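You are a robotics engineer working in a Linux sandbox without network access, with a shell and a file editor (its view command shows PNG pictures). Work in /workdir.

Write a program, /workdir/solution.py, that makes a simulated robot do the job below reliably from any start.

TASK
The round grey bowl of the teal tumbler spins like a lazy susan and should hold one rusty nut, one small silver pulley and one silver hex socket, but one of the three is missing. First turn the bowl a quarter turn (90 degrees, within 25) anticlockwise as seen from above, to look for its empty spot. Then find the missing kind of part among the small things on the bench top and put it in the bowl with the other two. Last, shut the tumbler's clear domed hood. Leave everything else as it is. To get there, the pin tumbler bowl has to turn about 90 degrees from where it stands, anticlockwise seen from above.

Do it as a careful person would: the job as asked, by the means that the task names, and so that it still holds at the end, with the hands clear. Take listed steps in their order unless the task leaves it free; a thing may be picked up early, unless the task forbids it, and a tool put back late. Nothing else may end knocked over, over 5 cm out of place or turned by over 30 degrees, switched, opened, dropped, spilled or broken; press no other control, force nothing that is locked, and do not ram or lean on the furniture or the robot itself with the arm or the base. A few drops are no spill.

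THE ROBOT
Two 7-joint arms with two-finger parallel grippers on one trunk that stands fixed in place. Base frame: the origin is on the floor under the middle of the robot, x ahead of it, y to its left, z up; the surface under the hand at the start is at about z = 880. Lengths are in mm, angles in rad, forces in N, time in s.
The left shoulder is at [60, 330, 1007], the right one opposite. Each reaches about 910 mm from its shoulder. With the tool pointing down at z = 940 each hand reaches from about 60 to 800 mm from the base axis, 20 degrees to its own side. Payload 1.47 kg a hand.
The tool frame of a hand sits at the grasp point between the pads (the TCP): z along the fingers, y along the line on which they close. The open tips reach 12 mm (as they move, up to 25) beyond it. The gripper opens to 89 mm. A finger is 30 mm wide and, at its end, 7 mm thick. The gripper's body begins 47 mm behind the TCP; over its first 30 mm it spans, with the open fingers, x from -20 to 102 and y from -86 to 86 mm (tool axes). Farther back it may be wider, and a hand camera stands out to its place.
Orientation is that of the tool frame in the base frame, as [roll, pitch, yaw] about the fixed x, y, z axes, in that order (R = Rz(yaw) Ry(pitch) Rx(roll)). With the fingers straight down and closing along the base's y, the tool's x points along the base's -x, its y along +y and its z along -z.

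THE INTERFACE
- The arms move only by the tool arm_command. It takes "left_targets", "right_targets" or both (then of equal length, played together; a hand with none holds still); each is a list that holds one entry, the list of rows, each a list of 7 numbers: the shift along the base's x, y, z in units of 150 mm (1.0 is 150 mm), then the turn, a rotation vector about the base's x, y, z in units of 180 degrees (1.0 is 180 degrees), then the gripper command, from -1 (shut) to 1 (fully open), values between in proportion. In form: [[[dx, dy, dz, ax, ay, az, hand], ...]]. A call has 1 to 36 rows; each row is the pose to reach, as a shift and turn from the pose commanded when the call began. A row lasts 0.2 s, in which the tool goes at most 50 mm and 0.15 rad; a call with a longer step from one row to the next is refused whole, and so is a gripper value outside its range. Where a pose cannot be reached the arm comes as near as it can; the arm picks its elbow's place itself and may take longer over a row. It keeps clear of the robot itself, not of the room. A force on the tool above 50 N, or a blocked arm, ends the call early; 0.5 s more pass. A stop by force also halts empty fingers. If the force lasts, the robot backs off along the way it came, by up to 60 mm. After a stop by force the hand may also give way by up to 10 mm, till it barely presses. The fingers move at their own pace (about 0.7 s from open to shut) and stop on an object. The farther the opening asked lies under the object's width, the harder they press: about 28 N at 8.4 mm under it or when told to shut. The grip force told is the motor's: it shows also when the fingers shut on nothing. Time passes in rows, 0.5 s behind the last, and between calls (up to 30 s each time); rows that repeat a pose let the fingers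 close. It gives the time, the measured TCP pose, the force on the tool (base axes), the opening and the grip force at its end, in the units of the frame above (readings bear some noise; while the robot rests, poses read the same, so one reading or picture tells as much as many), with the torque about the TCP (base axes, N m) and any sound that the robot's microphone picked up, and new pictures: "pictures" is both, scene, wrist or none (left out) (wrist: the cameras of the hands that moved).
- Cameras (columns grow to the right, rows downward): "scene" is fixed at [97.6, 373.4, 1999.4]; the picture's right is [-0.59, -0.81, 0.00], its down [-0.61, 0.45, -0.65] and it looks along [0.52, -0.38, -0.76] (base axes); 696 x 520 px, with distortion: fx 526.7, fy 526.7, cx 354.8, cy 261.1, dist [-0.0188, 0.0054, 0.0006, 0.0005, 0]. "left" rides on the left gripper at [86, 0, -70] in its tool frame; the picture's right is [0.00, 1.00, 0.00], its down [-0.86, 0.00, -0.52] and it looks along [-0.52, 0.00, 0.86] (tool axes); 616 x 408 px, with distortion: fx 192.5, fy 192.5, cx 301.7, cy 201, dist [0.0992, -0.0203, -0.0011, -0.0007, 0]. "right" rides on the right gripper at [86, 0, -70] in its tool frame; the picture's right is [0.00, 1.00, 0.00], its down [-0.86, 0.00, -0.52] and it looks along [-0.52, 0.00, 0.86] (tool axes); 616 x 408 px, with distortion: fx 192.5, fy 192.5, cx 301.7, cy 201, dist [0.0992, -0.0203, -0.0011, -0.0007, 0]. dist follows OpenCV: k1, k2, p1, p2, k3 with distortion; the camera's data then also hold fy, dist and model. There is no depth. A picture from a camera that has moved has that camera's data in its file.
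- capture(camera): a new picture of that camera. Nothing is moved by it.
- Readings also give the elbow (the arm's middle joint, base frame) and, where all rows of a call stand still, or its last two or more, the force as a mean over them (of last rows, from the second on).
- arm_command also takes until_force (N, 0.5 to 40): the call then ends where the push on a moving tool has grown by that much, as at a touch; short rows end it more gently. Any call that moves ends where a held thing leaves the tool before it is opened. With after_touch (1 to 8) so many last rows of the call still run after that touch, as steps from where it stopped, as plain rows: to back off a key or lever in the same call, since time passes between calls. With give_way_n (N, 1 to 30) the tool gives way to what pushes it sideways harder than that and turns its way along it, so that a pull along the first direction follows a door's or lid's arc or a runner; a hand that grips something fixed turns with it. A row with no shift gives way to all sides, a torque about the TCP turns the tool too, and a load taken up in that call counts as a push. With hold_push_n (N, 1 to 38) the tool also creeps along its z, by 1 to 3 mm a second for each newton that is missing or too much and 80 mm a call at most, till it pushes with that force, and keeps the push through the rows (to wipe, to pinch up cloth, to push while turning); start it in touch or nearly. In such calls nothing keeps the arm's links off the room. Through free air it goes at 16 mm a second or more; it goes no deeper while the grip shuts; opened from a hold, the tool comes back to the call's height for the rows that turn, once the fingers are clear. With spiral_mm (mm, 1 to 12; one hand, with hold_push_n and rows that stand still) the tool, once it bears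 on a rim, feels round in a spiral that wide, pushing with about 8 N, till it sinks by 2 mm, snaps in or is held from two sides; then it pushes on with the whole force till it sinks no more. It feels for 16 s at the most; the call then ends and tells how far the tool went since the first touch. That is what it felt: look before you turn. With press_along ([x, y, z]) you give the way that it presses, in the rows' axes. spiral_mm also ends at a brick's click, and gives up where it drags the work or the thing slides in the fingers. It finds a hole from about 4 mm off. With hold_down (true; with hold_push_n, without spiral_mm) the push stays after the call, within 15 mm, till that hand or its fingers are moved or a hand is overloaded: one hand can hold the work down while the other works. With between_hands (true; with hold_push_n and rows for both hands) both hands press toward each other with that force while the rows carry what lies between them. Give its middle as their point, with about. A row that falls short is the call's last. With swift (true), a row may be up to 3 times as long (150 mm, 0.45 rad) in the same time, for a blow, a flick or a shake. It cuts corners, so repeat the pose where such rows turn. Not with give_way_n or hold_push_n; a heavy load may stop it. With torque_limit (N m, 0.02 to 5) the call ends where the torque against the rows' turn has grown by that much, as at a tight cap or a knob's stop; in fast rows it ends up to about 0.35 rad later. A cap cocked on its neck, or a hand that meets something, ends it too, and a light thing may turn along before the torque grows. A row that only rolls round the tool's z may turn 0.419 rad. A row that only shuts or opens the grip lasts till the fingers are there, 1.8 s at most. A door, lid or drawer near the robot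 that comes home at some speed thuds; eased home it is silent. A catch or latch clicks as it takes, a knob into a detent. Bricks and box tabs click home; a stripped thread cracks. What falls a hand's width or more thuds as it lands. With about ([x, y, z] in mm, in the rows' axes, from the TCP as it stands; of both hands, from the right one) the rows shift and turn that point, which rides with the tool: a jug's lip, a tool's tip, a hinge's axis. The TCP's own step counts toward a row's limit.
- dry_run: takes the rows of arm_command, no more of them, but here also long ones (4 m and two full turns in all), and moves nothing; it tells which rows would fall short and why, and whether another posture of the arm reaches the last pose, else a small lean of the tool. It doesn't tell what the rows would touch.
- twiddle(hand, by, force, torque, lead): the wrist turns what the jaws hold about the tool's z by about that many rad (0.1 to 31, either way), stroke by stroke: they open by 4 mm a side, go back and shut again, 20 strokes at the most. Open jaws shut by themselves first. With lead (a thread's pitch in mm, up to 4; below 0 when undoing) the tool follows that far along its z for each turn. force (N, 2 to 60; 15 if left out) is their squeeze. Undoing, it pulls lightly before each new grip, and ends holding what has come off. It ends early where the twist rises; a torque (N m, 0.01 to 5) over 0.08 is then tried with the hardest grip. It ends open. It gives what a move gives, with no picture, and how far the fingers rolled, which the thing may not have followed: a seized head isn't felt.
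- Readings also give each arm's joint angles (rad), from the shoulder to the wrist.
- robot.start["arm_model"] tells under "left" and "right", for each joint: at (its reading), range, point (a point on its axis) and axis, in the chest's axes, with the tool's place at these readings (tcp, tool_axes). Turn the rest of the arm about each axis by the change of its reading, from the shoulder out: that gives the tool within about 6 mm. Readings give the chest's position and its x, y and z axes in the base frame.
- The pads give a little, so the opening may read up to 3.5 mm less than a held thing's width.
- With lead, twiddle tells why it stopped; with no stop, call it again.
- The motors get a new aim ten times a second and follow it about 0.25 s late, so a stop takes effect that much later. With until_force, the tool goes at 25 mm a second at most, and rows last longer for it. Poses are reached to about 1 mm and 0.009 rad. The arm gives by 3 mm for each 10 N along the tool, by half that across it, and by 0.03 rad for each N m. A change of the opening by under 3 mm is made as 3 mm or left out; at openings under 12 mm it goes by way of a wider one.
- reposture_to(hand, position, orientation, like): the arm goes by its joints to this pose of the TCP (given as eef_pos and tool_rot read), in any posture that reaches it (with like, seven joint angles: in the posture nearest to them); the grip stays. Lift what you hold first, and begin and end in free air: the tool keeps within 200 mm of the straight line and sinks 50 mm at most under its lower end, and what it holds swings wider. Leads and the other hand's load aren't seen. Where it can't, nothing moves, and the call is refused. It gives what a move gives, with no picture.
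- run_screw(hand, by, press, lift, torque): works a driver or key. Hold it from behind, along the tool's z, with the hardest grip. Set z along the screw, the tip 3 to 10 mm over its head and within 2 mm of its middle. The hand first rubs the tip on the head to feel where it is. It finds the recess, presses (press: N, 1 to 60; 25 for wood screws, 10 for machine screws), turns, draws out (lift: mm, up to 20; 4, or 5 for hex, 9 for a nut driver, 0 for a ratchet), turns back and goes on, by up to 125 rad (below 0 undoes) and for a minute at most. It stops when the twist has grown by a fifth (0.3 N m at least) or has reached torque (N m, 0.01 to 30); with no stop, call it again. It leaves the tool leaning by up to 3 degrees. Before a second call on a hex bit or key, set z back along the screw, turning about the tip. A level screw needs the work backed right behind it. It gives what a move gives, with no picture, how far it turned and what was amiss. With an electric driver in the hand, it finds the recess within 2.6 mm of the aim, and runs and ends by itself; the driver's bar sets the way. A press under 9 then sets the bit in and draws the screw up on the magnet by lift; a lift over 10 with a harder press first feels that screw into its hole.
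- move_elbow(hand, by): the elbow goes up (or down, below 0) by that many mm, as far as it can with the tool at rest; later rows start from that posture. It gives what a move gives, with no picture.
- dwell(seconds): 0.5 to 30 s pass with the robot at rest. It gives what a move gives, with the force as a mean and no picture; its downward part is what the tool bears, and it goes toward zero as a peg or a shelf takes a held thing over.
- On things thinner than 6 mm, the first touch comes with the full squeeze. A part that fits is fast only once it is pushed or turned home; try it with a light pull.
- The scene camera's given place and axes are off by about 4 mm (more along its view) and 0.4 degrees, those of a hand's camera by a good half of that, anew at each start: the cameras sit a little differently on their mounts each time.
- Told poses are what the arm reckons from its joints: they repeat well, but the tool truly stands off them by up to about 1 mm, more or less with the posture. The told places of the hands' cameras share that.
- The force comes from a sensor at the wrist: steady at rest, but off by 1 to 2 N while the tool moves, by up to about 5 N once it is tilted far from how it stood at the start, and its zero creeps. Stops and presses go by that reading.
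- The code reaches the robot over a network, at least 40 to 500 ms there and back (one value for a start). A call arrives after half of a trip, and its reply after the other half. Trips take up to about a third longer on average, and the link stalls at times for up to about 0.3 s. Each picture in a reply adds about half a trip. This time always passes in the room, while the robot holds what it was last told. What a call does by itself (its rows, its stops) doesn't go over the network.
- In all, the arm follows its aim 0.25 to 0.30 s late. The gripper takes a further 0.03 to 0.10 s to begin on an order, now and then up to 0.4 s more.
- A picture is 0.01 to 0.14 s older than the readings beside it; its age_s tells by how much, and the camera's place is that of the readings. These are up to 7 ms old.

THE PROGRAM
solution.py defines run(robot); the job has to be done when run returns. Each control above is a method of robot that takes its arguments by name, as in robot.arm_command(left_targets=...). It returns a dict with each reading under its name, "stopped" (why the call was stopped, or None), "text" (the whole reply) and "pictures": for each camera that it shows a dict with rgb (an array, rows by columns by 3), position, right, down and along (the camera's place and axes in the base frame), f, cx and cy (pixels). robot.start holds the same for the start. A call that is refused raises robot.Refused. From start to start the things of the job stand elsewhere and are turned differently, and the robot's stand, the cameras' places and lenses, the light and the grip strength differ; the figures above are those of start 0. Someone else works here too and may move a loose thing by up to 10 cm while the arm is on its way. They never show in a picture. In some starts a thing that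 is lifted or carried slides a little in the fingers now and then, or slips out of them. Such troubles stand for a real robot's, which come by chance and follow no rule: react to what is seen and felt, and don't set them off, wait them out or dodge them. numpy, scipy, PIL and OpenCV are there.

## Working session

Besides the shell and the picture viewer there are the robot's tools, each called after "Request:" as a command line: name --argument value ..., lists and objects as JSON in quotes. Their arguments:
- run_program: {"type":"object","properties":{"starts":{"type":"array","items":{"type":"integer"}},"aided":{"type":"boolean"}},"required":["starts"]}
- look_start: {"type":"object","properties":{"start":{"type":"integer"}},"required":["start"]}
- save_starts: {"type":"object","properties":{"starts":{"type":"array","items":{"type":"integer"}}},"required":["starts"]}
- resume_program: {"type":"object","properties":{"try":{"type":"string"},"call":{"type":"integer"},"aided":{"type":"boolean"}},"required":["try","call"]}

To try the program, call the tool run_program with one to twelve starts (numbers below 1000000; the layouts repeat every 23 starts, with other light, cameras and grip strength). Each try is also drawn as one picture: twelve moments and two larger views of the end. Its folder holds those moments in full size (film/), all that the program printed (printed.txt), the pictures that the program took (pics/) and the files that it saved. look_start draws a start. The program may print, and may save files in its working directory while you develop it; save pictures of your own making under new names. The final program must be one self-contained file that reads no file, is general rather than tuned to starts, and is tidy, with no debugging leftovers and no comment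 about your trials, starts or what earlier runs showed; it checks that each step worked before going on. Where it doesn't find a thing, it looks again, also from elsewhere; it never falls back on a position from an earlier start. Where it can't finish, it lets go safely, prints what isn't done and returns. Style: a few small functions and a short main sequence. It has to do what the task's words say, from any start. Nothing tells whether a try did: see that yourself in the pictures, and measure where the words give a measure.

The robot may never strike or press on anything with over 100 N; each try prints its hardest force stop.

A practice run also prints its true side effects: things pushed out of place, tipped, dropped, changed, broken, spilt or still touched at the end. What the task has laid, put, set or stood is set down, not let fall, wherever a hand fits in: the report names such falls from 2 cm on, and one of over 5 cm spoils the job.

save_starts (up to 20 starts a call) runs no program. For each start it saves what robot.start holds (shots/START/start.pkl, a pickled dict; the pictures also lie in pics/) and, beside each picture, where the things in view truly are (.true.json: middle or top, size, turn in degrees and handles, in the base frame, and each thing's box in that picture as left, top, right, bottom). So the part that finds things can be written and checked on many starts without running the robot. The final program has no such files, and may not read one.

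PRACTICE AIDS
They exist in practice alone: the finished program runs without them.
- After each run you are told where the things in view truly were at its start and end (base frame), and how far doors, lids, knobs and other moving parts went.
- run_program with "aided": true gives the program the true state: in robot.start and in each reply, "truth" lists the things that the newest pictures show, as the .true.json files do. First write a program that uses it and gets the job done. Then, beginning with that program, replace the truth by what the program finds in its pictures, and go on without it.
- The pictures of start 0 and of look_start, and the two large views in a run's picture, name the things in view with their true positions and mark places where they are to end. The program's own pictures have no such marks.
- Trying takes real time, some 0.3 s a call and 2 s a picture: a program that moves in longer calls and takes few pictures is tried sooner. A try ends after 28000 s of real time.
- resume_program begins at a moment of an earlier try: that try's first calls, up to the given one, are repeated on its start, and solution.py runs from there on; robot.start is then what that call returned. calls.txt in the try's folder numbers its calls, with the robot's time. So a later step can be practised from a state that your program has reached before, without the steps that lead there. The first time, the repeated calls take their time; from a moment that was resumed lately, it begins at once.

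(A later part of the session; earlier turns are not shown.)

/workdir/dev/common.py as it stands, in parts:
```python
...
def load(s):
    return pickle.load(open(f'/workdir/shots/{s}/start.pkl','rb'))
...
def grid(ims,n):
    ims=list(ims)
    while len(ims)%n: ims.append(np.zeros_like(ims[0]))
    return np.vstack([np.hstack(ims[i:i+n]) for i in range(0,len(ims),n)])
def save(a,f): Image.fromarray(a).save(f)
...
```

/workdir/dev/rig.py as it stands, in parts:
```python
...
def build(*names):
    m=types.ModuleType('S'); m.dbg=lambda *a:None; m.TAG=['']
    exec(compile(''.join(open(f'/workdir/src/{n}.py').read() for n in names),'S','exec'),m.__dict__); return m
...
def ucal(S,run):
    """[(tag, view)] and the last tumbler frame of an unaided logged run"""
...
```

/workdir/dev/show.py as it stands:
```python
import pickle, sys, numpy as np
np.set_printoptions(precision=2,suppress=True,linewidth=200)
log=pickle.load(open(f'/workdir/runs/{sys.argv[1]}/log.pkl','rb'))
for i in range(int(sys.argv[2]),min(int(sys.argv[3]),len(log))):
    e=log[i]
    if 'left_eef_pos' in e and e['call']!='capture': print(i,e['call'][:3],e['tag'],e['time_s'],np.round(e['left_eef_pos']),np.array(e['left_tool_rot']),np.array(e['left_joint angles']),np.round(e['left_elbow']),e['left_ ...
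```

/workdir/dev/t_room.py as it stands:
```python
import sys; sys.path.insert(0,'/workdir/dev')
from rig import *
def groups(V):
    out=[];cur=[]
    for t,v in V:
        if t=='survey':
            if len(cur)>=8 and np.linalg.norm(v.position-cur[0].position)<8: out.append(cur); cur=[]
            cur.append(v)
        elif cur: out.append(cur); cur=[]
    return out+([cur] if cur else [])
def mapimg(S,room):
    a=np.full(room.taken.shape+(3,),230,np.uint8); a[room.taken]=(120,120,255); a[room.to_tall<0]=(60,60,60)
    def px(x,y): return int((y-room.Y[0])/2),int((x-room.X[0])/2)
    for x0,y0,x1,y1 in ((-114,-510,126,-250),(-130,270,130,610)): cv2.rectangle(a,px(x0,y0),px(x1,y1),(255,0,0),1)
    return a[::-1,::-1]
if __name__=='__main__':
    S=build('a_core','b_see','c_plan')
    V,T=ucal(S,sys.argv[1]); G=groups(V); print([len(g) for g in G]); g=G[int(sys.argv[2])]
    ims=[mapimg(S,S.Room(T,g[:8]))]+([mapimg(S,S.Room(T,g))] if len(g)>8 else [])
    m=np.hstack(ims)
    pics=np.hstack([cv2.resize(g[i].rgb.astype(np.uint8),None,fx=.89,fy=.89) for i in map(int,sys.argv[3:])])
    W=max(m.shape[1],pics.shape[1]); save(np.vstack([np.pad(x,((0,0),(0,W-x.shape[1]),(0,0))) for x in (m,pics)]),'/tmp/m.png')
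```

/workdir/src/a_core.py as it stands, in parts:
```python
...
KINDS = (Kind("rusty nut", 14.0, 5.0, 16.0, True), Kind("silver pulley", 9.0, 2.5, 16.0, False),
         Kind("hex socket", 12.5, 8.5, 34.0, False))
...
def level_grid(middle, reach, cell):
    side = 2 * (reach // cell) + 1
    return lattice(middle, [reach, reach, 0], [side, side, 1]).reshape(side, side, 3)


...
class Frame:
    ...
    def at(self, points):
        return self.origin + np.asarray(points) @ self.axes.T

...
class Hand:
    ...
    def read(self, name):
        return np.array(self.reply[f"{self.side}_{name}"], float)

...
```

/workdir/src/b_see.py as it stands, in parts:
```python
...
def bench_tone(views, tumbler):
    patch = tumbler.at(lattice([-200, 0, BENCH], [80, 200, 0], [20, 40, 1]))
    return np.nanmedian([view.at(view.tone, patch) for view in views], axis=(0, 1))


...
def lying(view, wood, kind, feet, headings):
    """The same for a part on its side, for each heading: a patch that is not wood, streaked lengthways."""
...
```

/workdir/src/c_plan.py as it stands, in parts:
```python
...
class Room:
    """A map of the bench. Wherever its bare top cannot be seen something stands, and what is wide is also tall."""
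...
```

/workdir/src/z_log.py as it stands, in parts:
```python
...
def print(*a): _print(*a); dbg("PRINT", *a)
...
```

Request:
run_program --starts '[25,43,27,32]' --aided true

```text
start 25: the program ran to its end; ended at 484 s after 289 calls; force stops 1, the hardest at 75 N; side effects: none; picture: runs/014_start25/film.png
truly, at the start (base frame, mm): pin tumbler bowl middle [664.0, 130.0, 988.0], turned to -0.0 degrees (shut 0.0, open 360.0); sixteen millimeter hex socket middle [431.0, -46.0, 897.0], turned 10.0 degrees; pin tumbler bowl floor top [664.0, 130.0, 976.0], turned -90.0 degrees; pin tumbler hood middle [766.0, 130.0, 1227.0], turned to 110.0 degrees (shut 0.0, open 110.0); settled yellow quart paint can middle [425.0, -450.0, 941.0], turned -90.0 degrees; powder coat oven door middle [535.0, 570.0, 1068.0], turned to -0.0 degrees (shut 0.0, open 85.0); paint shaker lid middle [659.0, -250.0, 1124.0], turned to -0.0 degrees (shut 0.0, open 110.0); paint shaker timer dial middle [541.0, -332.0, 924.0], turned to 0.0 degrees (shut 0.0, open 120.0); powder coat oven timer dial middle [531.0, 448.0, 924.0], turned to 0.0 degrees (shut 0.0, open 120.0); lead screw coupler middle [558.0, 300.0, 892.0], turned 90.0 degrees; paint shaker cradle middle [664.0, -250.0, 998.0], slid to -0.0 (shut -30.0, open 30.0); pin tumbler start button middle [556.0, 190.0, 905.0], slid to -0.0 (shut 0.0, open 3.0); paint shaker start button middle [546.0, -170.0, 905.0], slid to -0.0 (shut 0.0, open 3.0); powder coat oven heat dial middle [531.0, 570.0, 924.0], turned to 0.0 degrees (shut 0.0, open 120.0); belt pulley middle [634.0, 130.0, 984.0], turned 90.0 degrees
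truly, at the end (base frame, mm): pin tumbler bowl middle [664.0, 130.0, 988.0], turned to 0.3 degrees (shut 0.0, open 360.0); sixteen millimeter hex socket middle [648.0, 157.0, 988.0], turned 118.0 degrees; pin tumbler bowl floor top [664.0, 130.0, 976.0], turned -90.0 degrees; pin tumbler hood middle [766.0, 130.0, 1227.0], turned to 110.0 degrees (shut 0.0, open 110.0); belt pulley middle [633.0, 129.0, 984.0], turned 90.0 degrees; pin tumbler timer dial middle [551.0, 68.0, 924.0], turned to 0.0 degrees (shut 0.0, open 120.0); pin tumbler start button middle [556.0, 190.0, 905.0], slid to -0.0 (shut 0.0, open 3.0); pin tumbler middle [670.0, 130.0, 990.0], turned -90.0 degrees; lead screw coupler middle [558.0, 300.0, 892.0], turned 90.0 degrees; paint shaker start button middle [546.0, -170.0, 905.0], slid to -0.0 (shut 0.0, open 3.0); powder coat oven timer dial middle [531.0, 448.0, 924.0], turned to 0.0 degrees (shut 0.0, open 120.0); settled yellow quart paint can middle [425.0, -450.0, 941.0], turned -90.0 degrees; paint shaker lid middle [659.0, -250.0, 1124.0], turned to -0.0 degrees (shut 0.0, open 110.0); paint shaker cradle middle [664.0, -250.0, 998.0], slid to -0.0 (shut -30.0, open 30.0); frothy silicone cup middle [415.0, -730.0, 920.0], turned 90.0 degrees; powder coat oven door middle [535.0, 570.0, 1068.0], turned to 0.0 degrees (shut 0.0, open 85.0)
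truly, parts that move: pin tumbler bowl turns from 0 (shut) to 360 (open) degrees: -0 at the start, -0 to 0.6 on the way, 0.3 at the end; pin tumbler hood turns from 0 (shut) to 110 (open) degrees: 110 at the start, 110 to 110 on the way, 110 at the end; powder coat oven door turns from 0 (shut) to 85 (open) degrees: -0 at the start, -0 to -0 on the way, 0 at the end; paint shaker lid turns from 0 (shut) to 110 (open) degrees: -0 at the start, -0 to -0 on the way, -0 at the end; paint shaker timer dial turns from 0 (shut) to 120 (open) degrees: 0 at the start, 0 to 0 on the way, 0 at the end; powder coat oven timer dial turns from 0 (shut) to 120 (open) degrees: 0 at the start, 0 to 0 on the way, 0 at the end; paint shaker cradle slides from -30 (shut) to 30 (open) mm: -0 at the start, -0 to -0 on the way, -0 at the end; pin tumbler start button slides from 0 (shut) to 3 (open) mm: -0 at the start, -0 to -0 on the way, -0 at the end
Again: stopped in row 31 (left hand): the force on the tool passed

start 43: the program ran to its end; ended at 758 s after 414 calls; force stops 0; side effects: socket is still touched; picture: runs/014_start43/film.png
truly, at the start (base frame, mm): pin tumbler bowl middle [714.0, 80.0, 988.0], turned to -0.0 degrees (shut 0.0, open 360.0); sixteen millimeter hex socket middle [792.0, -105.0, 897.0], turned -153.0 degrees; pin tumbler bowl floor top [714.0, 80.0, 976.0], turned -90.0 degrees; pin tumbler hood middle [816.0, 80.0, 1227.0], turned to 110.0 degrees (shut 0.0, open 110.0); powder coat oven door middle [585.0, 520.0, 1068.0], turned to -0.0 degrees (shut 0.0, open 85.0); settled yellow quart paint can middle [475.0, -500.0, 941.0], turned -90.0 degrees; paint shaker lid middle [709.0, -300.0, 1124.0], turned to -0.0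 degrees (shut 0.0, open 110.0); powder coat oven timer dial middle [581.0, 398.0, 924.0], turned to 0.0 degrees (shut 0.0, open 120.0); paint shaker timer dial middle [591.0, -382.0, 924.0], turned to 0.0 degrees (shut 0.0, open 120.0); paint shaker start button middle [596.0, -220.0, 905.0], slid to -0.0 (shut 0.0, open 3.0); powder coat oven heat dial middle [581.0, 520.0, 924.0], turned to 0.0 degrees (shut 0.0, open 120.0); lead screw coupler middle [608.0, 250.0, 892.0], turned 90.0 degrees
truly, at the end (base frame, mm): pin tumbler bowl middle [714.0, 80.0, 988.0], turned to -0.0 degrees (shut 0.0, open 360.0); sixteen millimeter hex socket middle [503.0, 94.0, 1080.0], turned 0.0 degrees; pin tumbler bowl floor top [714.0, 80.0, 976.0], turned -90.0 degrees; pin tumbler hood middle [816.0, 80.0, 1227.0], turned to 110.0 degrees (shut 0.0, open 110.0); belt pulley middle [684.0, 80.0, 984.0], turned 90.0 degrees; pin tumbler timer dial middle [601.0, 18.0, 924.0], turned to 0.0 degrees (shut 0.0, open 120.0); pin tumbler start button middle [606.0, 140.0, 905.0], slid to -0.0 (shut 0.0, open 3.0); lead screw coupler middle [608.0, 250.0, 892.0], turned 90.0 degrees; pin tumbler middle [720.0, 80.0, 990.0], turned -90.0 degrees; powder coat oven timer dial middle [581.0, 398.0, 924.0], turned to 0.0 degrees (shut 0.0, open 120.0); paint shaker start button middle [596.0, -220.0, 905.0], slid to -0.0 (shut 0.0, open 3.0); powder coat oven door middle [585.0, 520.0, 1068.0], turned to -0.0 degrees (shut 0.0, open 85.0); settled yellow quart paint can middle [475.0, -500.0, 941.0], turned -90.0 degrees
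truly, parts that move: pin tumbler bowl turns from 0 (shut) to 360 (open) degrees: -0 at the start, -0 to -0 on the way, -0 at the end; pin tumbler hood turns from 0 (shut) to 110 (open) degrees: 110 at the start, 110 to 110 on the way, 110 at the end; powder coat oven door turns from 0 (shut) to 85 (open) degrees: -0 at the start, -0 to -0 on the way, -0 at the end; paint shaker lid turns from 0 (shut) to 110 (open) degrees: -0 at the start, -0 to -0 on the way, -0 at the end; powder coat oven timer dial turns from 0 (shut) to 120 (open) degrees: 0 at the start, 0 to 0 on the way, 0 at the end; paint shaker timer dial turns from 0 (shut) to 120 (open) degrees: 0 at the start, 0 to 0 on the way, 0 at the end; paint shaker start button slides from 0 (shut) to 3 (open) mm: -0 at the start, -0 to -0 on the way, -0 at the end; powder coat oven heat dial turns from 0 (shut) to 120 (open) degrees: 0 at the start, 0 to 0 on the way, 0 at the end
Again: the hex socket did not come with the hand
Again: the arm fell short of its aim
CRASH ^^^^^^^^
  File "solution.py", line 152, in move
    raise Failure("the arm fell short of its aim")
<run_path>.Failure: the arm fell short of its aim

start 27: the program ran to its end; ended at 1551 s after 800 calls; force stops 1, the hardest at 106 N; side effects: none; picture: runs/014_start27/film.png
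truly, at the start (base frame, mm): pin tumbler bowl middle [614.0, 130.0, 988.0], turned to -0.0 degrees (shut 0.0, open 360.0); sixteen millimeter hex socket middle [328.0, -90.0, 897.0], turned -138.0 degrees; pin tumbler bowl floor top [614.0, 130.0, 976.0], turned -90.0 degrees; pin tumbler hood middle [716.0, 130.0, 1227.0], turned to 110.0 degrees (shut 0.0, open 110.0); paint shaker lid middle [609.0, -250.0, 1124.0], turned to -0.0 degrees (shut 0.0, open 110.0); settled yellow quart paint can middle [375.0, -450.0, 941.0], turned -90.0 degrees; powder coat oven door middle [485.0, 570.0, 1068.0], turned to -0.0 degrees (shut 0.0, open 85.0); paint shaker timer dial middle [491.0, -332.0, 924.0], turned to 0.0 degrees (shut 0.0, open 120.0); powder coat oven timer dial middle [481.0, 448.0, 924.0], turned to 0.0 degrees (shut 0.0, open 120.0); paint shaker cradle middle [614.0, -250.0, 998.0], slid to -0.0 (shut -30.0, open 30.0); lead screw coupler middle [508.0, 300.0, 892.0], turned 90.0 degrees; pin tumbler start button middle [506.0, 190.0, 905.0], slid to -0.0 (shut 0.0, open 3.0); paint shaker start button middle [496.0, -170.0, 905.0], slid to -0.0 (shut 0.0, open 3.0); belt pulley middle [584.0, 130.0, 984.0], turned 90.0 degrees; powder coat oven heat dial middle [481.0, 570.0, 924.0], turned to 0.0 degrees (shut 0.0, open 120.0); paint shaker middle [620.0, -250.0, 1000.0], turned -90.0 degrees
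truly, at the end (base frame, mm): pin tumbler bowl middle [614.0, 130.0, 988.0], turned to -0.0 degrees (shut 0.0, open 360.0); sixteen millimeter hex socket middle [398.0, 48.0, 893.0], turned -28.0 degrees; pin tumbler bowl floor top [614.0, 130.0, 976.0], turned -90.0 degrees; pin tumbler hood middle [716.0, 130.0, 1227.0], turned to 110.0 degrees (shut 0.0, open 110.0); belt pulley middle [584.0, 130.0, 984.0], turned 90.0 degrees; pin tumbler timer dial middle [501.0, 68.0, 924.0], turned to 0.0 degrees (shut 0.0, open 120.0); pin tumbler start button middle [506.0, 190.0, 905.0], slid to -0.0 (shut 0.0, open 3.0); pin tumbler middle [620.0, 130.0, 990.0], turned -90.0 degrees; lead screw coupler middle [508.0, 300.0, 892.0], turned 90.0 degrees; paint shaker start button middle [496.0, -170.0, 905.0], slid to -0.0 (shut 0.0, open 3.0); powder coat oven timer dial middle [482.0, 448.0, 924.0], turned to 0.0 degrees (shut 0.0, open 120.0); settled yellow quart paint can middle [375.0, -450.0, 941.0], turned -90.0 degrees; frothy silicone cup middle [365.0, -730.0, 920.0], turned 90.0 degrees; paint shaker lid middle [609.0, -250.0, 1124.0], turned to -0.0 degrees (shut 0.0, open 110.0); paint shaker cradle middle [614.0, -250.0, 998.0], slid to -0.0 (shut -30.0, open 30.0); powder coat oven door middle [486.0, 570.0, 1068.0], turned to -0.0 degrees (shut 0.0, open 85.0)
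truly, parts that move: pin tumbler bowl turns from 0 (shut) to 360 (open) degrees: -0 at the start, -0 to -0 on the way, -0 at the end; pin tumbler hood turns from 0 (shut) to 110 (open) degrees: 110 at the start, 110 to 110 on the way, 110 at the end; paint shaker lid turns from 0 (shut) to 110 (open) degrees: -0 at the start, -0 to -0 on the way, -0 at the end; powder coat oven door turns from 0 (shut) to 85 (open) degrees: -0 at the start, -0 to -0 on the way, -0 at the end; paint shaker timer dial turns from 0 (shut) to 120 (open) degrees: 0 at the start, 0 to 0 on the way, 0 at the end; powder coat oven timer dial turns from 0 (shut) to 120 (open) degrees: 0 at the start, 0 to 0 on the way, 0 at the end; paint shaker cradle slides from -30 (shut) to 30 (open) mm: -0 at the start, -0 to -0 on the way, -0 at the end; pin tumbler start button slides from 0 (shut) to 3 (open) mm: -0 at the start, -0 to -0 on the way, -0 at the end
Again: the hand met something on its way
Again: the hex socket did not come with the hand
Again: the hand met something on its way
Again: the hand met something on its way
Again: the hand met something on its way
Again: the hex socket did not come with the hand
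Again: stopped in row 7 (left hand): the force on the tool passed i

start 32: the program ran to its end; ended at 477 s after 279 calls; force stops 1, the hardest at 62 N; side effects: none; picture: runs/014_start32/film.png
truly, at the start (base frame, mm): pin tumbler bowl middle [664.0, 180.0, 988.0], turned to -0.0 degrees (shut 0.0, open 360.0); sixteen millimeter hex socket middle [496.0, -188.0, 897.0], turned -122.0 degrees; pin tumbler bowl floor top [664.0, 180.0, 976.0], turned -90.0 degrees; pin tumbler hood middle [766.0, 180.0, 1227.0], turned to 110.0 degrees (shut 0.0, open 110.0); settled yellow quart paint can middle [425.0, -400.0, 941.0], turned -90.0 degrees; paint shaker lid middle [659.0, -200.0, 1124.0], turned to -0.0 degrees (shut 0.0, open 110.0); paint shaker timer dial middle [541.0, -282.0, 924.0], turned to 0.0 degrees (shut 0.0, open 120.0); powder coat oven door middle [535.0, 620.0, 1068.0], turned to -0.0 degrees (shut 0.0, open 85.0); powder coat oven timer dial middle [531.0, 498.0, 924.0], turned to 0.0 degrees (shut 0.0, open 120.0); pin tumbler start button middle [556.0, 240.0, 905.0], slid to -0.0 (shut 0.0, open 3.0); lead screw coupler middle [558.0, 350.0, 892.0], turned 90.0 degrees; belt pulley middle [634.0, 180.0, 984.0], turned 90.0 degrees; paint shaker cradle middle [664.0, -200.0, 998.0], slid to -0.0 (shut -30.0, open 30.0); pin tumbler timer dial middle [551.0, 118.0, 924.0], turned to 0.0 degrees (shut 0.0, open 120.0); paint shaker start button middle [546.0, -120.0, 905.0], slid to -0.0 (shut 0.0, open 3.0)
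truly, at the end (base frame, mm): pin tumbler bowl middle [664.0, 180.0, 988.0], turned to -0.0 degrees (shut 0.0, open 360.0); sixteen millimeter hex socket middle [451.0, 99.0, 892.0], turned -154.0 degrees; pin tumbler bowl floor top [664.0, 180.0, 976.0], turned -90.0 degrees; pin tumbler hood middle [766.0, 180.0, 1227.0], turned to 110.0 degrees (shut 0.0, open 110.0); pin tumbler timer dial middle [551.0, 118.0, 924.0], turned to 0.0 degrees (shut 0.0, open 120.0); pin tumbler start button middle [556.0, 240.0, 905.0], slid to -0.0 (shut 0.0, open 3.0); belt pulley middle [634.0, 180.0, 984.0], turned 90.0 degrees; pin tumbler middle [670.0, 180.0, 990.0], turned -90.0 degrees; lead screw coupler middle [558.0, 350.0, 892.0], turned 90.0 degrees; paint shaker start button middle [546.0, -120.0, 905.0], slid to -0.0 (shut 0.0, open 3.0); powder coat oven timer dial middle [531.0, 498.0, 924.0], turned to 0.0 degrees (shut 0.0, open 120.0); frothy silicone cup middle [415.0, -680.0, 920.0], turned 90.0 degrees; paint shaker cradle middle [664.0, -200.0, 998.0], slid to -0.0 (shut -30.0, open 30.0); paint shaker lid middle [659.0, -200.0, 1124.0], turned to -0.0 degrees (shut 0.0, open 110.0); settled yellow quart paint can middle [425.0, -400.0, 941.0], turned -90.0 degrees; pin tumbler cord middle [868.0, 46.0, 936.0]
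truly, parts that move: pin tumbler bowl turns from 0 (shut) to 360 (open) degrees: -0 at the start, -0 to -0 on the way, -0 at the end; pin tumbler hood turns from 0 (shut) to 110 (open) degrees: 110 at the start, 110 to 110 on the way, 110 at the end; paint shaker lid turns from 0 (shut) to 110 (open) degrees: -0 at the start, -0 to -0 on the way, -0 at the end; paint shaker timer dial turns from 0 (shut) to 120 (open) degrees: 0 at the start, 0 to 0 on the way, 0 at the end; powder coat oven door turns from 0 (shut) to 85 (open) degrees: -0 at the start, -0 to -0 on the way, -0 at the end; powder coat oven timer dial turns from 0 (shut) to 120 (open) degrees: 0 at the start, 0 to 0 on the way, 0 at the end; pin tumbler start button slides from 0 (shut) to 3 (open) mm: -0 at the start, -0 to -0 on the way, -0 at the end; paint shaker cradle slides from -30 (shut) to 30 (open) mm: -0 at the start, -0 to -0 on the way, -0 at the end
Again: stopped in row 31 (left hand): the force on the tool passed 
Again: the arm fell short of its aim
CRASH ^^^^^^^^
  File "solution.py", line 152, in move
    raise Failure("the arm fell short of its aim")
<run_path>.Failure: the arm fell short of its aim
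```

```bash
cd /workdir && for s in 25 43 27 32; do echo == $s; grep -v -E "^(bowl|rough|touched|PRINT|  File|    |Trace|$|During)" runs/014_start$s/notes.txt | sed -E 's/^(parts [0-9.]+ \[[^]]*\] [A-Za-z0-9]+ [0-9.]*).*/\1/' | cut -c1-110 | sed 's/stopped: stopped in row//; s/(left hand): the//' | grep -v "force on the tool changed.*XX" | tr '\n' ';' | sed 's/;parts/\nparts/g; s/  */ /g'; echo; done
```

```text
== 25
parts 0.95 [-231. -176.] None 0.49;TRUE [-233.3 -176. 897. ] None 10.0;plan [-233. -175. 916.] (-16.0, 10.0, 49.0, 13.0);width 25.2 [ 0.2 -0.6 -0.2];CASE ((-150, 190), 0, True, None)
parts 0.79 [-162. 185.] 0 0.49;TRUE [-159.2 183.8 893. ] None 91.0;plan [-165. 185. 910.] (0.0, 10.0, 55.0, 16.0);width 24.8 [-0.4 -0.1 -0.6];CASE ((-230, 380), 90, True, -130); [ 122 31 force on the tool passed [-4.5, -2.8, -2.5] ];plan [-215. -82. 910.] (-30.0, 11.5, 48.8, 13.0); [ 126 11 force on the tool changed [-0.1, -0.3, -0.4] ]
parts 0.72 [-210. -83.] 150 0.50;TRUE [-209. -86.1 893. ] None 60.0;plan [-212. -82. 910.] (-30.0, 10.0, 49.0, 13.0);width 24.8 [ 0.4 0. -0.6];CASE ((-247, -12), 0, False, None); [ 179 12 force on the tool changed [0.1, 0.0, 0.1] ]
parts 0.79 [-243. -12.] 0 0.49;TRUE [-244.8 -15. 893. ] None 90.0;plan [-243. -9. 910.] (-90.0, 10.0, 55.0, 11.5);width 34.0 [0.2 0. 0.3];CASE ((-170, 90), 0, True, None); [ 232 12 force on the tool changed [0.0, -0.1, 0.2] ]
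parts 0.85 [-165. 93.] 90 0.50;TRUE [-167.5 89.8 893. ] None 180.0;plan [-168. 93. 910.] (0.0, 10.0, 55.0, 11.5);width 34.0 [ 0.6 -0.1 0.2];plan [ -13. 26. 1006.] (-62.0, 10.0, 40.0, 4.0); [ 286 6 force on the tool changed [-0.2, -0.6, 0.6] ];
== 43
parts 0.79 [ 80. -185.] None 0.45;TRUE [ 79. -183.3 897. ] None -153.0;plan [ 70. -184. 917.] (-8.0, 40.0, 31.0, 3.8);width 24.8 [-0.2 0.1 0. ];plan [-221. -83. 917.] (-20.0, 40.0, 48.8, 13.0); [ 67 11 force on the tool changed [-0.3, -0.7, 0.7] ]
parts 0.94 [-211. -87.] None 0.46;TRUE [-212.3 -86.1 897. ] None -165.0;plan [-213. -86. 916.] (-30.0, 10.0, 49.0, 13.0);width 0.0 [ 0.1 -0.5 0.2]
parts 0.97 [-235. -155.] None 0.46;TRUE [-236.1 -153.2 897. ] None -168.0;plan [-237. -154. 916.] (-20.0, 10.0, 49.0, 13.0);width 24.8 [ 0.1 -0.5 0.5];CASE ((-190, 600), 60, True, None); [ 164 12 force on the tool changed [1.0, 0.2, 0.3] ]
parts 0.46 [-131. 345.] 80 0.46
parts 0.76 [-178. 583.] 60 0.55;TRUE [-182.2 585. 892. ] None 150.0;plan [-189. 589. 910.] (-30.0, 55.0, 55.0, 11.5);width 34.0 [-0.6 -0.2 0.7];plan [-224. -87. 910.] (4.0, 55.0, 58.0, 13.0); [ 256 11 force on the tool changed [0.4, -0.6, 0.6] ]
parts 0.77 [-214. -94.] 90 0.47;TRUE [-216.2 -87.1 892. ] None -175.0;plan [-214. -91. 910.] (-90.0, 10.0, 49.0, 13.0);width 24.8 [-0.3 -0.7 0.3];CASE ((-215, 0), -90, True, -104); [ 306 12 force on the tool changed [-0.1, -0.7, 0.5] ]
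parts 0.74 [-128. 4.] 90 0.46;TRUE [-127.5 6.1 892. ] None 180.0;plan [-139. 4. 911.] (0.0, 50.0, 49.0, 8.2);width 34.0 [ 0. -0.3 0.3];plan [-223. -86. 911.] (2.0, 50.0, 58.0, 13.0); [ 363 11 force on the tool changed [0.4, -0.5, 1.1] ]
parts 0.79 [-208. -92.] 90 0.47;TRUE [-210.3 -86.1 892. ] None -178.0;plan [-208. -95. 910.] (90.0, 10.0, 49.0, 13.0);width 24.8 [ 0.1 -0.6 0.4];CASE ((-215, -370), -90, True, -114);<run_path>.Failure: the arm fell short of its aim;<run_path>.Failure: the arm fell short of its aim;<run_path>.Failure: the arm fell short of its aim;
== 27
parts 0.88 [-284. -221.] None 0.49;TRUE [-286.5 -220.2 897. ] None -138.0;plan [-284. -218. 916.] (-86.0, 10.0, 55.0, 16.0);width 25.1 [-0.1 -0.2 0.1];CASE ((-305, -252.43216925732406), 0, True, None)
parts 0.55 [-309. -250.] 0 0.48
parts 0.60 [-86. 257.] 90 0.55;TRUE [-314.5 -251.2 893. ] None -92.0;plan [-86. 246. 911.] (90.0, 45.0, 31.0, 4.0); [ 158 21 force on the tool changed [1.2, -1.8, 0.1] ]
parts 0.55 [-309. -250.] 0 0.51
parts 0.60 [-86. 251.] 90 0.55;TRUE [-314.5 -251.2 893. ] None -92.0;plan [-86. 240. 911.] (90.0, 45.0, 37.0, 6.3);width 0.0 [-0.4 -0.1 0.6]
parts 0.54 [-309. -250.] 0 0.49
parts 0.60 [-86. 257.] 90 0.55;TRUE [-314.5 -251.2 893. ] None -92.0;plan [-86. 246. 911.] (90.0, 45.0, 31.0, 4.0); [ 327 22 force on the tool changed [0.1, -1.0, -0.4] ]
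parts 0.53 [-309. -250.] 0 0.50
parts 0.60 [-86. 257.] 90 0.54;TRUE [-314.5 -251.2 893. ] None -92.0;plan [-86. 246. 911.] (90.0, 45.0, 31.0, 4.0); [ 410 18 force on the tool changed [0.4, -1.1, 0.2] ]
parts 0.54 [-309. -250.] 0 0.49
parts 0.61 [-86. 256.] 90 0.55;TRUE [-314.5 -251.2 893. ] None -92.0;plan [-86. 245. 911.] (90.0, 45.0, 31.0, 4.0); [ 494 2 force on the tool changed [1.0, -1.3, 0.0] ]
parts 0.53 [-309. -250.] 0 0.49
parts 0.61 [-86. 250.] 90 0.54;TRUE [-314.5 -251.2 893. ] None -92.0;plan [-86. 239. 911.] (90.0, 45.0, 37.0, 5.7);width 0.0 [0.3 0.2 0.5]
parts 0.55 [-309. -250.] 0 0.50;TRUE [-314.5 -251.2 893. ] None -92.0;plan [-312. -250. 910.] (0.0, 10.0, 49.0, 13.0);width 24.8 [0. 0.5 0.2];CASE ((-260, -470), -45, True, None); [ 632 12 force on the tool changed [0.3, 0.7, -0.2] ]
parts 0.78 [-261. -467.] 140 0.49;TRUE [-263.5 -466.2 892. ] None -135.0;plan [-266. -462. 912.] (-46.0, 30.0, 55.0, 11.5);width 25.1 [0.5 0.2 0.3];plan [-219. -81. 912.] (-20.0, 30.0, 49.1, 13.0); [ 687 11 force on the tool changed [-0.3, 0.6, 0.6] ]
parts 0.76 [-212. -82.] 160 0.48;TRUE [-213.5 -82.2 893. ] None -111.0;plan [-214. -81. 910.] (-20.0, 10.0, 49.0, 13.0);width 25.1 [0.5 0.5 0.3];CASE ((-247, -12), 0, False, None); [ 740 12 force on the tool changed [0.0, 0.2, 0.9] ]
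parts 0.81 [-246. -11.] 0 0.49;TRUE [-247.5 -10.2 893. ] None -90.0;plan [-246. -8. 910.] (-90.0, 10.0, 55.0, 11.5);width 34.1 [0.1 0.7 0.2];CASE ((-190, 600), 60, True, None); [ 793 7 force on the tool passed i [0.7, -0.1, 0.4] ];plan [-215. -82. 911.] (-28.0, 12.3, 58.1, 13.0); [ 797 11 force on the tool changed [-0.4, 0.1, 1.0] ];
== 32
parts 0.94 [-163. -369.] None 0.50;TRUE [-164.4 -370. 897. ] None -122.0;plan [-176. -369. 914.] (0.0, 60.0, 49.0, 13.0);width 24.8 [ 0.5 -2.1 -0.6];plan [-225. -86. 914.] (-2.0, 60.0, 48.8, 13.0); [ 73 10 force on the tool changed [0.5, -1.9, -0.3] ]
parts 0.93 [-211. -86.] None 0.52;TRUE [-213.1 -87.2 897. ] None -124.0;plan [-213. -85. 916.] (-32.0, 10.0, 49.0, 13.0);width 25.2 [ 0.3 -0.2 0.1];CASE ((-260, -470), -45, True, None)
parts 0.74 [-267. -463.] 140 0.41;TRUE [-267.9 -463.6 893. ] None -135.0;plan [-274. -452. 908.] (-60.0, 60.0, 55.0, 10.8);width 25.2 [ 0.7 -1. -0.3];plan [-225. -87. 908.] (2.0, 60.0, 49.2, 13.0); [ 172 10 force on the tool changed [0.3, -1.5, 0.1] ]
parts 0.81 [-211. -85.] 0 0.53;TRUE [-211.1 -87.2 892. ] None -89.0;plan [-214. -85. 910.] (0.0, 10.0, 49.0, 13.0);width 24.8 [ 0.3 -0.5 0.4];CASE ((-190, 600), 60, True, None); [ 220 31 force on the tool passed [0.9, 0.1, -1.3] ];plan [-215. -85. 911.] (-28.0, 12.0, 48.8, 13.0); [ 224 10 force on the tool changed [0.2, -0.3, 0.6] ]
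parts 0.73 [-210. -88.] 150 0.50;TRUE [-210.1 -87.2 892. ] None -118.0;plan [-212. -87. 910.] (-30.0, 10.0, 49.0, 13.0);width 24.8 [ 0.6 -0.4 0.2];CASE ((-230, 380), 90, True, -130);plan [-214. -82. 910.] (-36.0, 10.0, 48.8, 13.0); [ 276 9 force on the tool changed [0.3, 0.3, 0.8] ];<run_path>.Failure: the arm fell short of its aim;<run_path>.Failure: the arm fell short of its aim;<run_path>.Failure: the arm fell short of its aim;
```

```bash
cd /workdir && python dev/show.py 014_start43 406 416 | cut -c1-170; python dev/show.py 014_start32 270 281| cut -c1-170;  python dev/show.py 014_start27 792 795| cut -c1-170; python dev/show.py 014_start25 121 123| cut -c1-170; python -c "
import pickle; print(pickle.load(open('shots/0/start.pkl','rb'))['arm_model']['left']['range'])"
cat > /tmp/g.py <<'E'
import sys; sys.path.insert(0,'/workdir/dev')
from t_room import *
S=build('a_core','b_see','c_plan'); K=S.KINDS[2]; rows=[]
V,T=ucal(S,'014_start27'); g=[g for g in groups(V) if len(g)>10][0]; wood=S.bench_tone(g,T); room=S.Room(T,g); print(len(g),room.edge)
for xy,h in (((-86,257),90),((-309,-250),0),((-131,345),80)):
    c=T.at([*xy,880]); feet=S.level_grid(c,40,1); R=[]
    for i,v in enumerate(g):
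        s=S.lying(v,wood,K,feet,[h])[0][40,40]
        a=cv2.resize(np.nan_to_num(v.at(v.rgb,feet+20*S.UP))[::-1,::-1].clip(0,255).astype(np.uint8),None,fx=2,fy=2); cv2.putText(a,f'{i} {s:.2f}',(2,14),0,.5,(255,0,0),2); R.append((s,i,a))
    rows+=[r[2] for r in sorted(R,key=lambda r:-r[0])[:9]]
    print(xy,'to_tall',room.read(room.to_tall,np.array([[*xy,0.]])),'to_any',room.read(room.to_any,np.array([[*xy,0.]])))
save(grid(rows,9),'/tmp/m.png')
E
python /tmp/g.py
```

```text
406 arm other 720.8 [ 514.   78. 1101.] [ 3.14 -0.17  1.57] [ 0.59  0.24 -0.01  1.35 -0.14  1.65  2.14] [ 161.  263. 1279.] 49.1 [0.1, -0.6, 0.2] 
407 arm other 731.9 [486. -15. 960.] [ 3.14 -0.17  1.57] [ 0.69  0.36  0.05  1.58 -0.15  1.32  2.36] [ 175.  231. 1263.] 49.1 [0.0, -0.5, 0.1] 
408 arm other 735.0 [506. -15. 910.] [ 3.14 -0.18  1.57] [ 0.68  0.45  0.04  1.59 -0.16  1.22  2.35] [ 195.  219. 1248.] 49.1 [0.2, -0.6, 0.4] 
409 arm other 736.2 [506. -15. 910.] [ 3.14 -0.17  1.57] [ 0.68  0.45  0.04  1.59 -0.16  1.22  2.35] [ 195.  219. 1248.] 24.8 [0.1, -0.6, 0.4] 
410 arm other 739.2 [485. -16. 960.] [ 3.14 -0.17  1.57] [ 0.7   0.36  0.05  1.58 -0.15  1.32  2.36] [ 175.  230. 1263.] 24.8 [0.3, -0.4, -0.4] 
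411 arm other 741.8 [ 513.   80. 1099.] [-3.14 -0.18  1.57] [ 0.58  0.24 -0.01  1.35 -0.14  1.65  2.14] [ 161.  264. 1279.] 24.8 [0.0, -0.7, -0.6] 
412 arm other 750.0 [ 479. -159.  990.] [-3.14 -0.17 -1.57] [ 0.74  0.5   0.12  1.34  0.07  1.18 -0.75] [ 194.  200. 1239.] 24.8 [-0.1, -1.0, 0.2] 
413 arm other 752.1 [ 486. -266.  958.] [-3.14 -0.17 -1.57] [ 0.89  1.1   0.12  0.42 -0.    1.48 -0.63] [ 234.  105. 1094.] 24.8 [-0.5, -0.7, -0.4] 
414 arm other 757.6 [ 503.  102. 1097.] [-3.14 -0.17 -1.57] [ 0.37  0.01  0.04  1.68  0.16  1.39 -1.19] [ 111.  309. 1300.] 24.8 [-0.7, -0.8, 0.2] 
270 arm other 453.2 [430.  95. 960.] [-3.14 -0.17 -0.52] [ 2.75 -0.63 -1.72  1.78  2.38 -1.18 -2.44] [ 245.  350. 1239.] 24.8 [0.4, 0.0, -0.4] 
271 arm other 455.9 [ 462.  183. 1101.] [-3.14 -0.17 -0.52] [ 2.58 -0.62 -1.57  1.4   2.45 -1.55 -2.77] [ 232.  377. 1246.] 24.8 [0.1, -0.2, -0.3] 
272 arm other 459.5 [ 461.  183. 1099.] [ 3.14 -0.17  1.08] [ 3.06 -0.48 -2.25  1.2   2.6  -1.66 -1.34] [ 228.  302. 1251.] 24.8 [0.4, 0.0, 0.0] 
273 arm other 460.8 [ 464.  182. 1098.] [ 3.13 -0.17  1.08] [ 3.06 -0.48 -2.24  1.2   2.6  -1.65 -1.34] [ 228.  303. 1251.] 24.8 [0.3, 0.2, 0.2] 
274 arm other 466.7 [429. 100. 959.] [ 3.13 -0.18 -1.12] [ 2.69 -1.02 -1.4   1.81  2.1  -1.42 -2.85] [ 303.  392. 1167.] 24.8 [0.3, -0.1, -0.2] 
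275 arm other 469.1 [449. 100. 923.] [ 3.13 -0.18 -1.12] [ 2.71 -1.08 -1.48  1.79  2.04 -1.37 -2.88] [ 314.  390. 1150.] 24.8 [0.0, 0.1, -0.2] 
276 arm other 471.6 [450. 100. 910.] [ 3.13 -0.18 -1.12] [ 2.71 -1.09 -1.5   1.82  2.02 -1.35 -2.87] [ 316.  392. 1147.] 24.8 [0.3, 0.3, 0.8] stopped in row 9 (left hand)
277 arm other 472.7 [450. 100. 910.] [ 3.13 -0.17 -1.12] [ 2.71 -1.09 -1.5   1.82  2.02 -1.35 -2.87] [ 316.  391. 1147.] 38.9 [0.2, 0.0, 0.4] 
278 arm other 474.7 [428. 100. 960.] [ 3.13 -0.18 -1.12] [ 2.68 -1.03 -1.39  1.81  2.09 -1.42 -2.84] [ 304.  392. 1166.] 38.9 [0.5, 0.0, 0.4] 
279 arm other 477.0 [ 461.  182. 1035.] [ 3.13 -0.18 -1.12] [ 2.55 -1.06 -1.24  1.63  2.11 -1.66 -3.06] [ 293.  427. 1165.] 38.9 [0.6, -0.1, 0.1] 
792 arm other 1525.3 [387. 420. 945.] [ 3.14 -0.17  1.05] [ 0.41 -0.61 -0.55  2.6  -0.53  1.04  1.24] [ -49.  408. 1273.] 34.1 [0.0, 0.0, -0.4] 
793 arm other 1527.5 [424. 520. 983.] [ 3.11 -0.21  1.03] [ 0.41 -0.49 -0.75  2.38 -0.53  1.01  0.98] [ -22.  405. 1283.] 34.1 [0.7, -0.1, 0.4] stopped in row 7 (left han
794 arm other 1533.2 [ 413.  129. 1100.] [ 3.12 -0.21  1.04] [ 0.74 -0.26 -0.08  1.94 -0.23  1.46  1.72] [  45.  349. 1304.] 34.1 [-0.1, 0.4, -0.4] 
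121 arm other 194.2 [ 464.  130. 1100.] [ 3.14 -0.18  0.  ] [ 0.25 -0.23  0.22  1.94 -0.03  1.27  0.47] [  41.  323. 1304.] 24.8 [0.3, -0.2, -1.3] 
122 arm other 201.2 [455. 478. 980.] [ 3.09 -0.2   1.56] [-0.15 -0.25 -0.12  2.29 -0.24  1.    1.41] [  38.  333. 1304.] 24.8 [-4.5, -2.8, -2.5] stopped in row 31 (left h
[[-3.05433, 3.05433], [-2.02458, 2.05949], [-3.05433, 3.05433], [-0.05236, 3.15905], [-3.05433, 3.05433], [-1.65806, 3.10669], [-3.05433, 3.05433]]
17 -320
(-86, 257) to_tall [25.] to_any [17.5]
(-309, -250) to_tall [195.2] to_any [193.2]
(-131, 345) to_tall [13.] to_any [13.]
```

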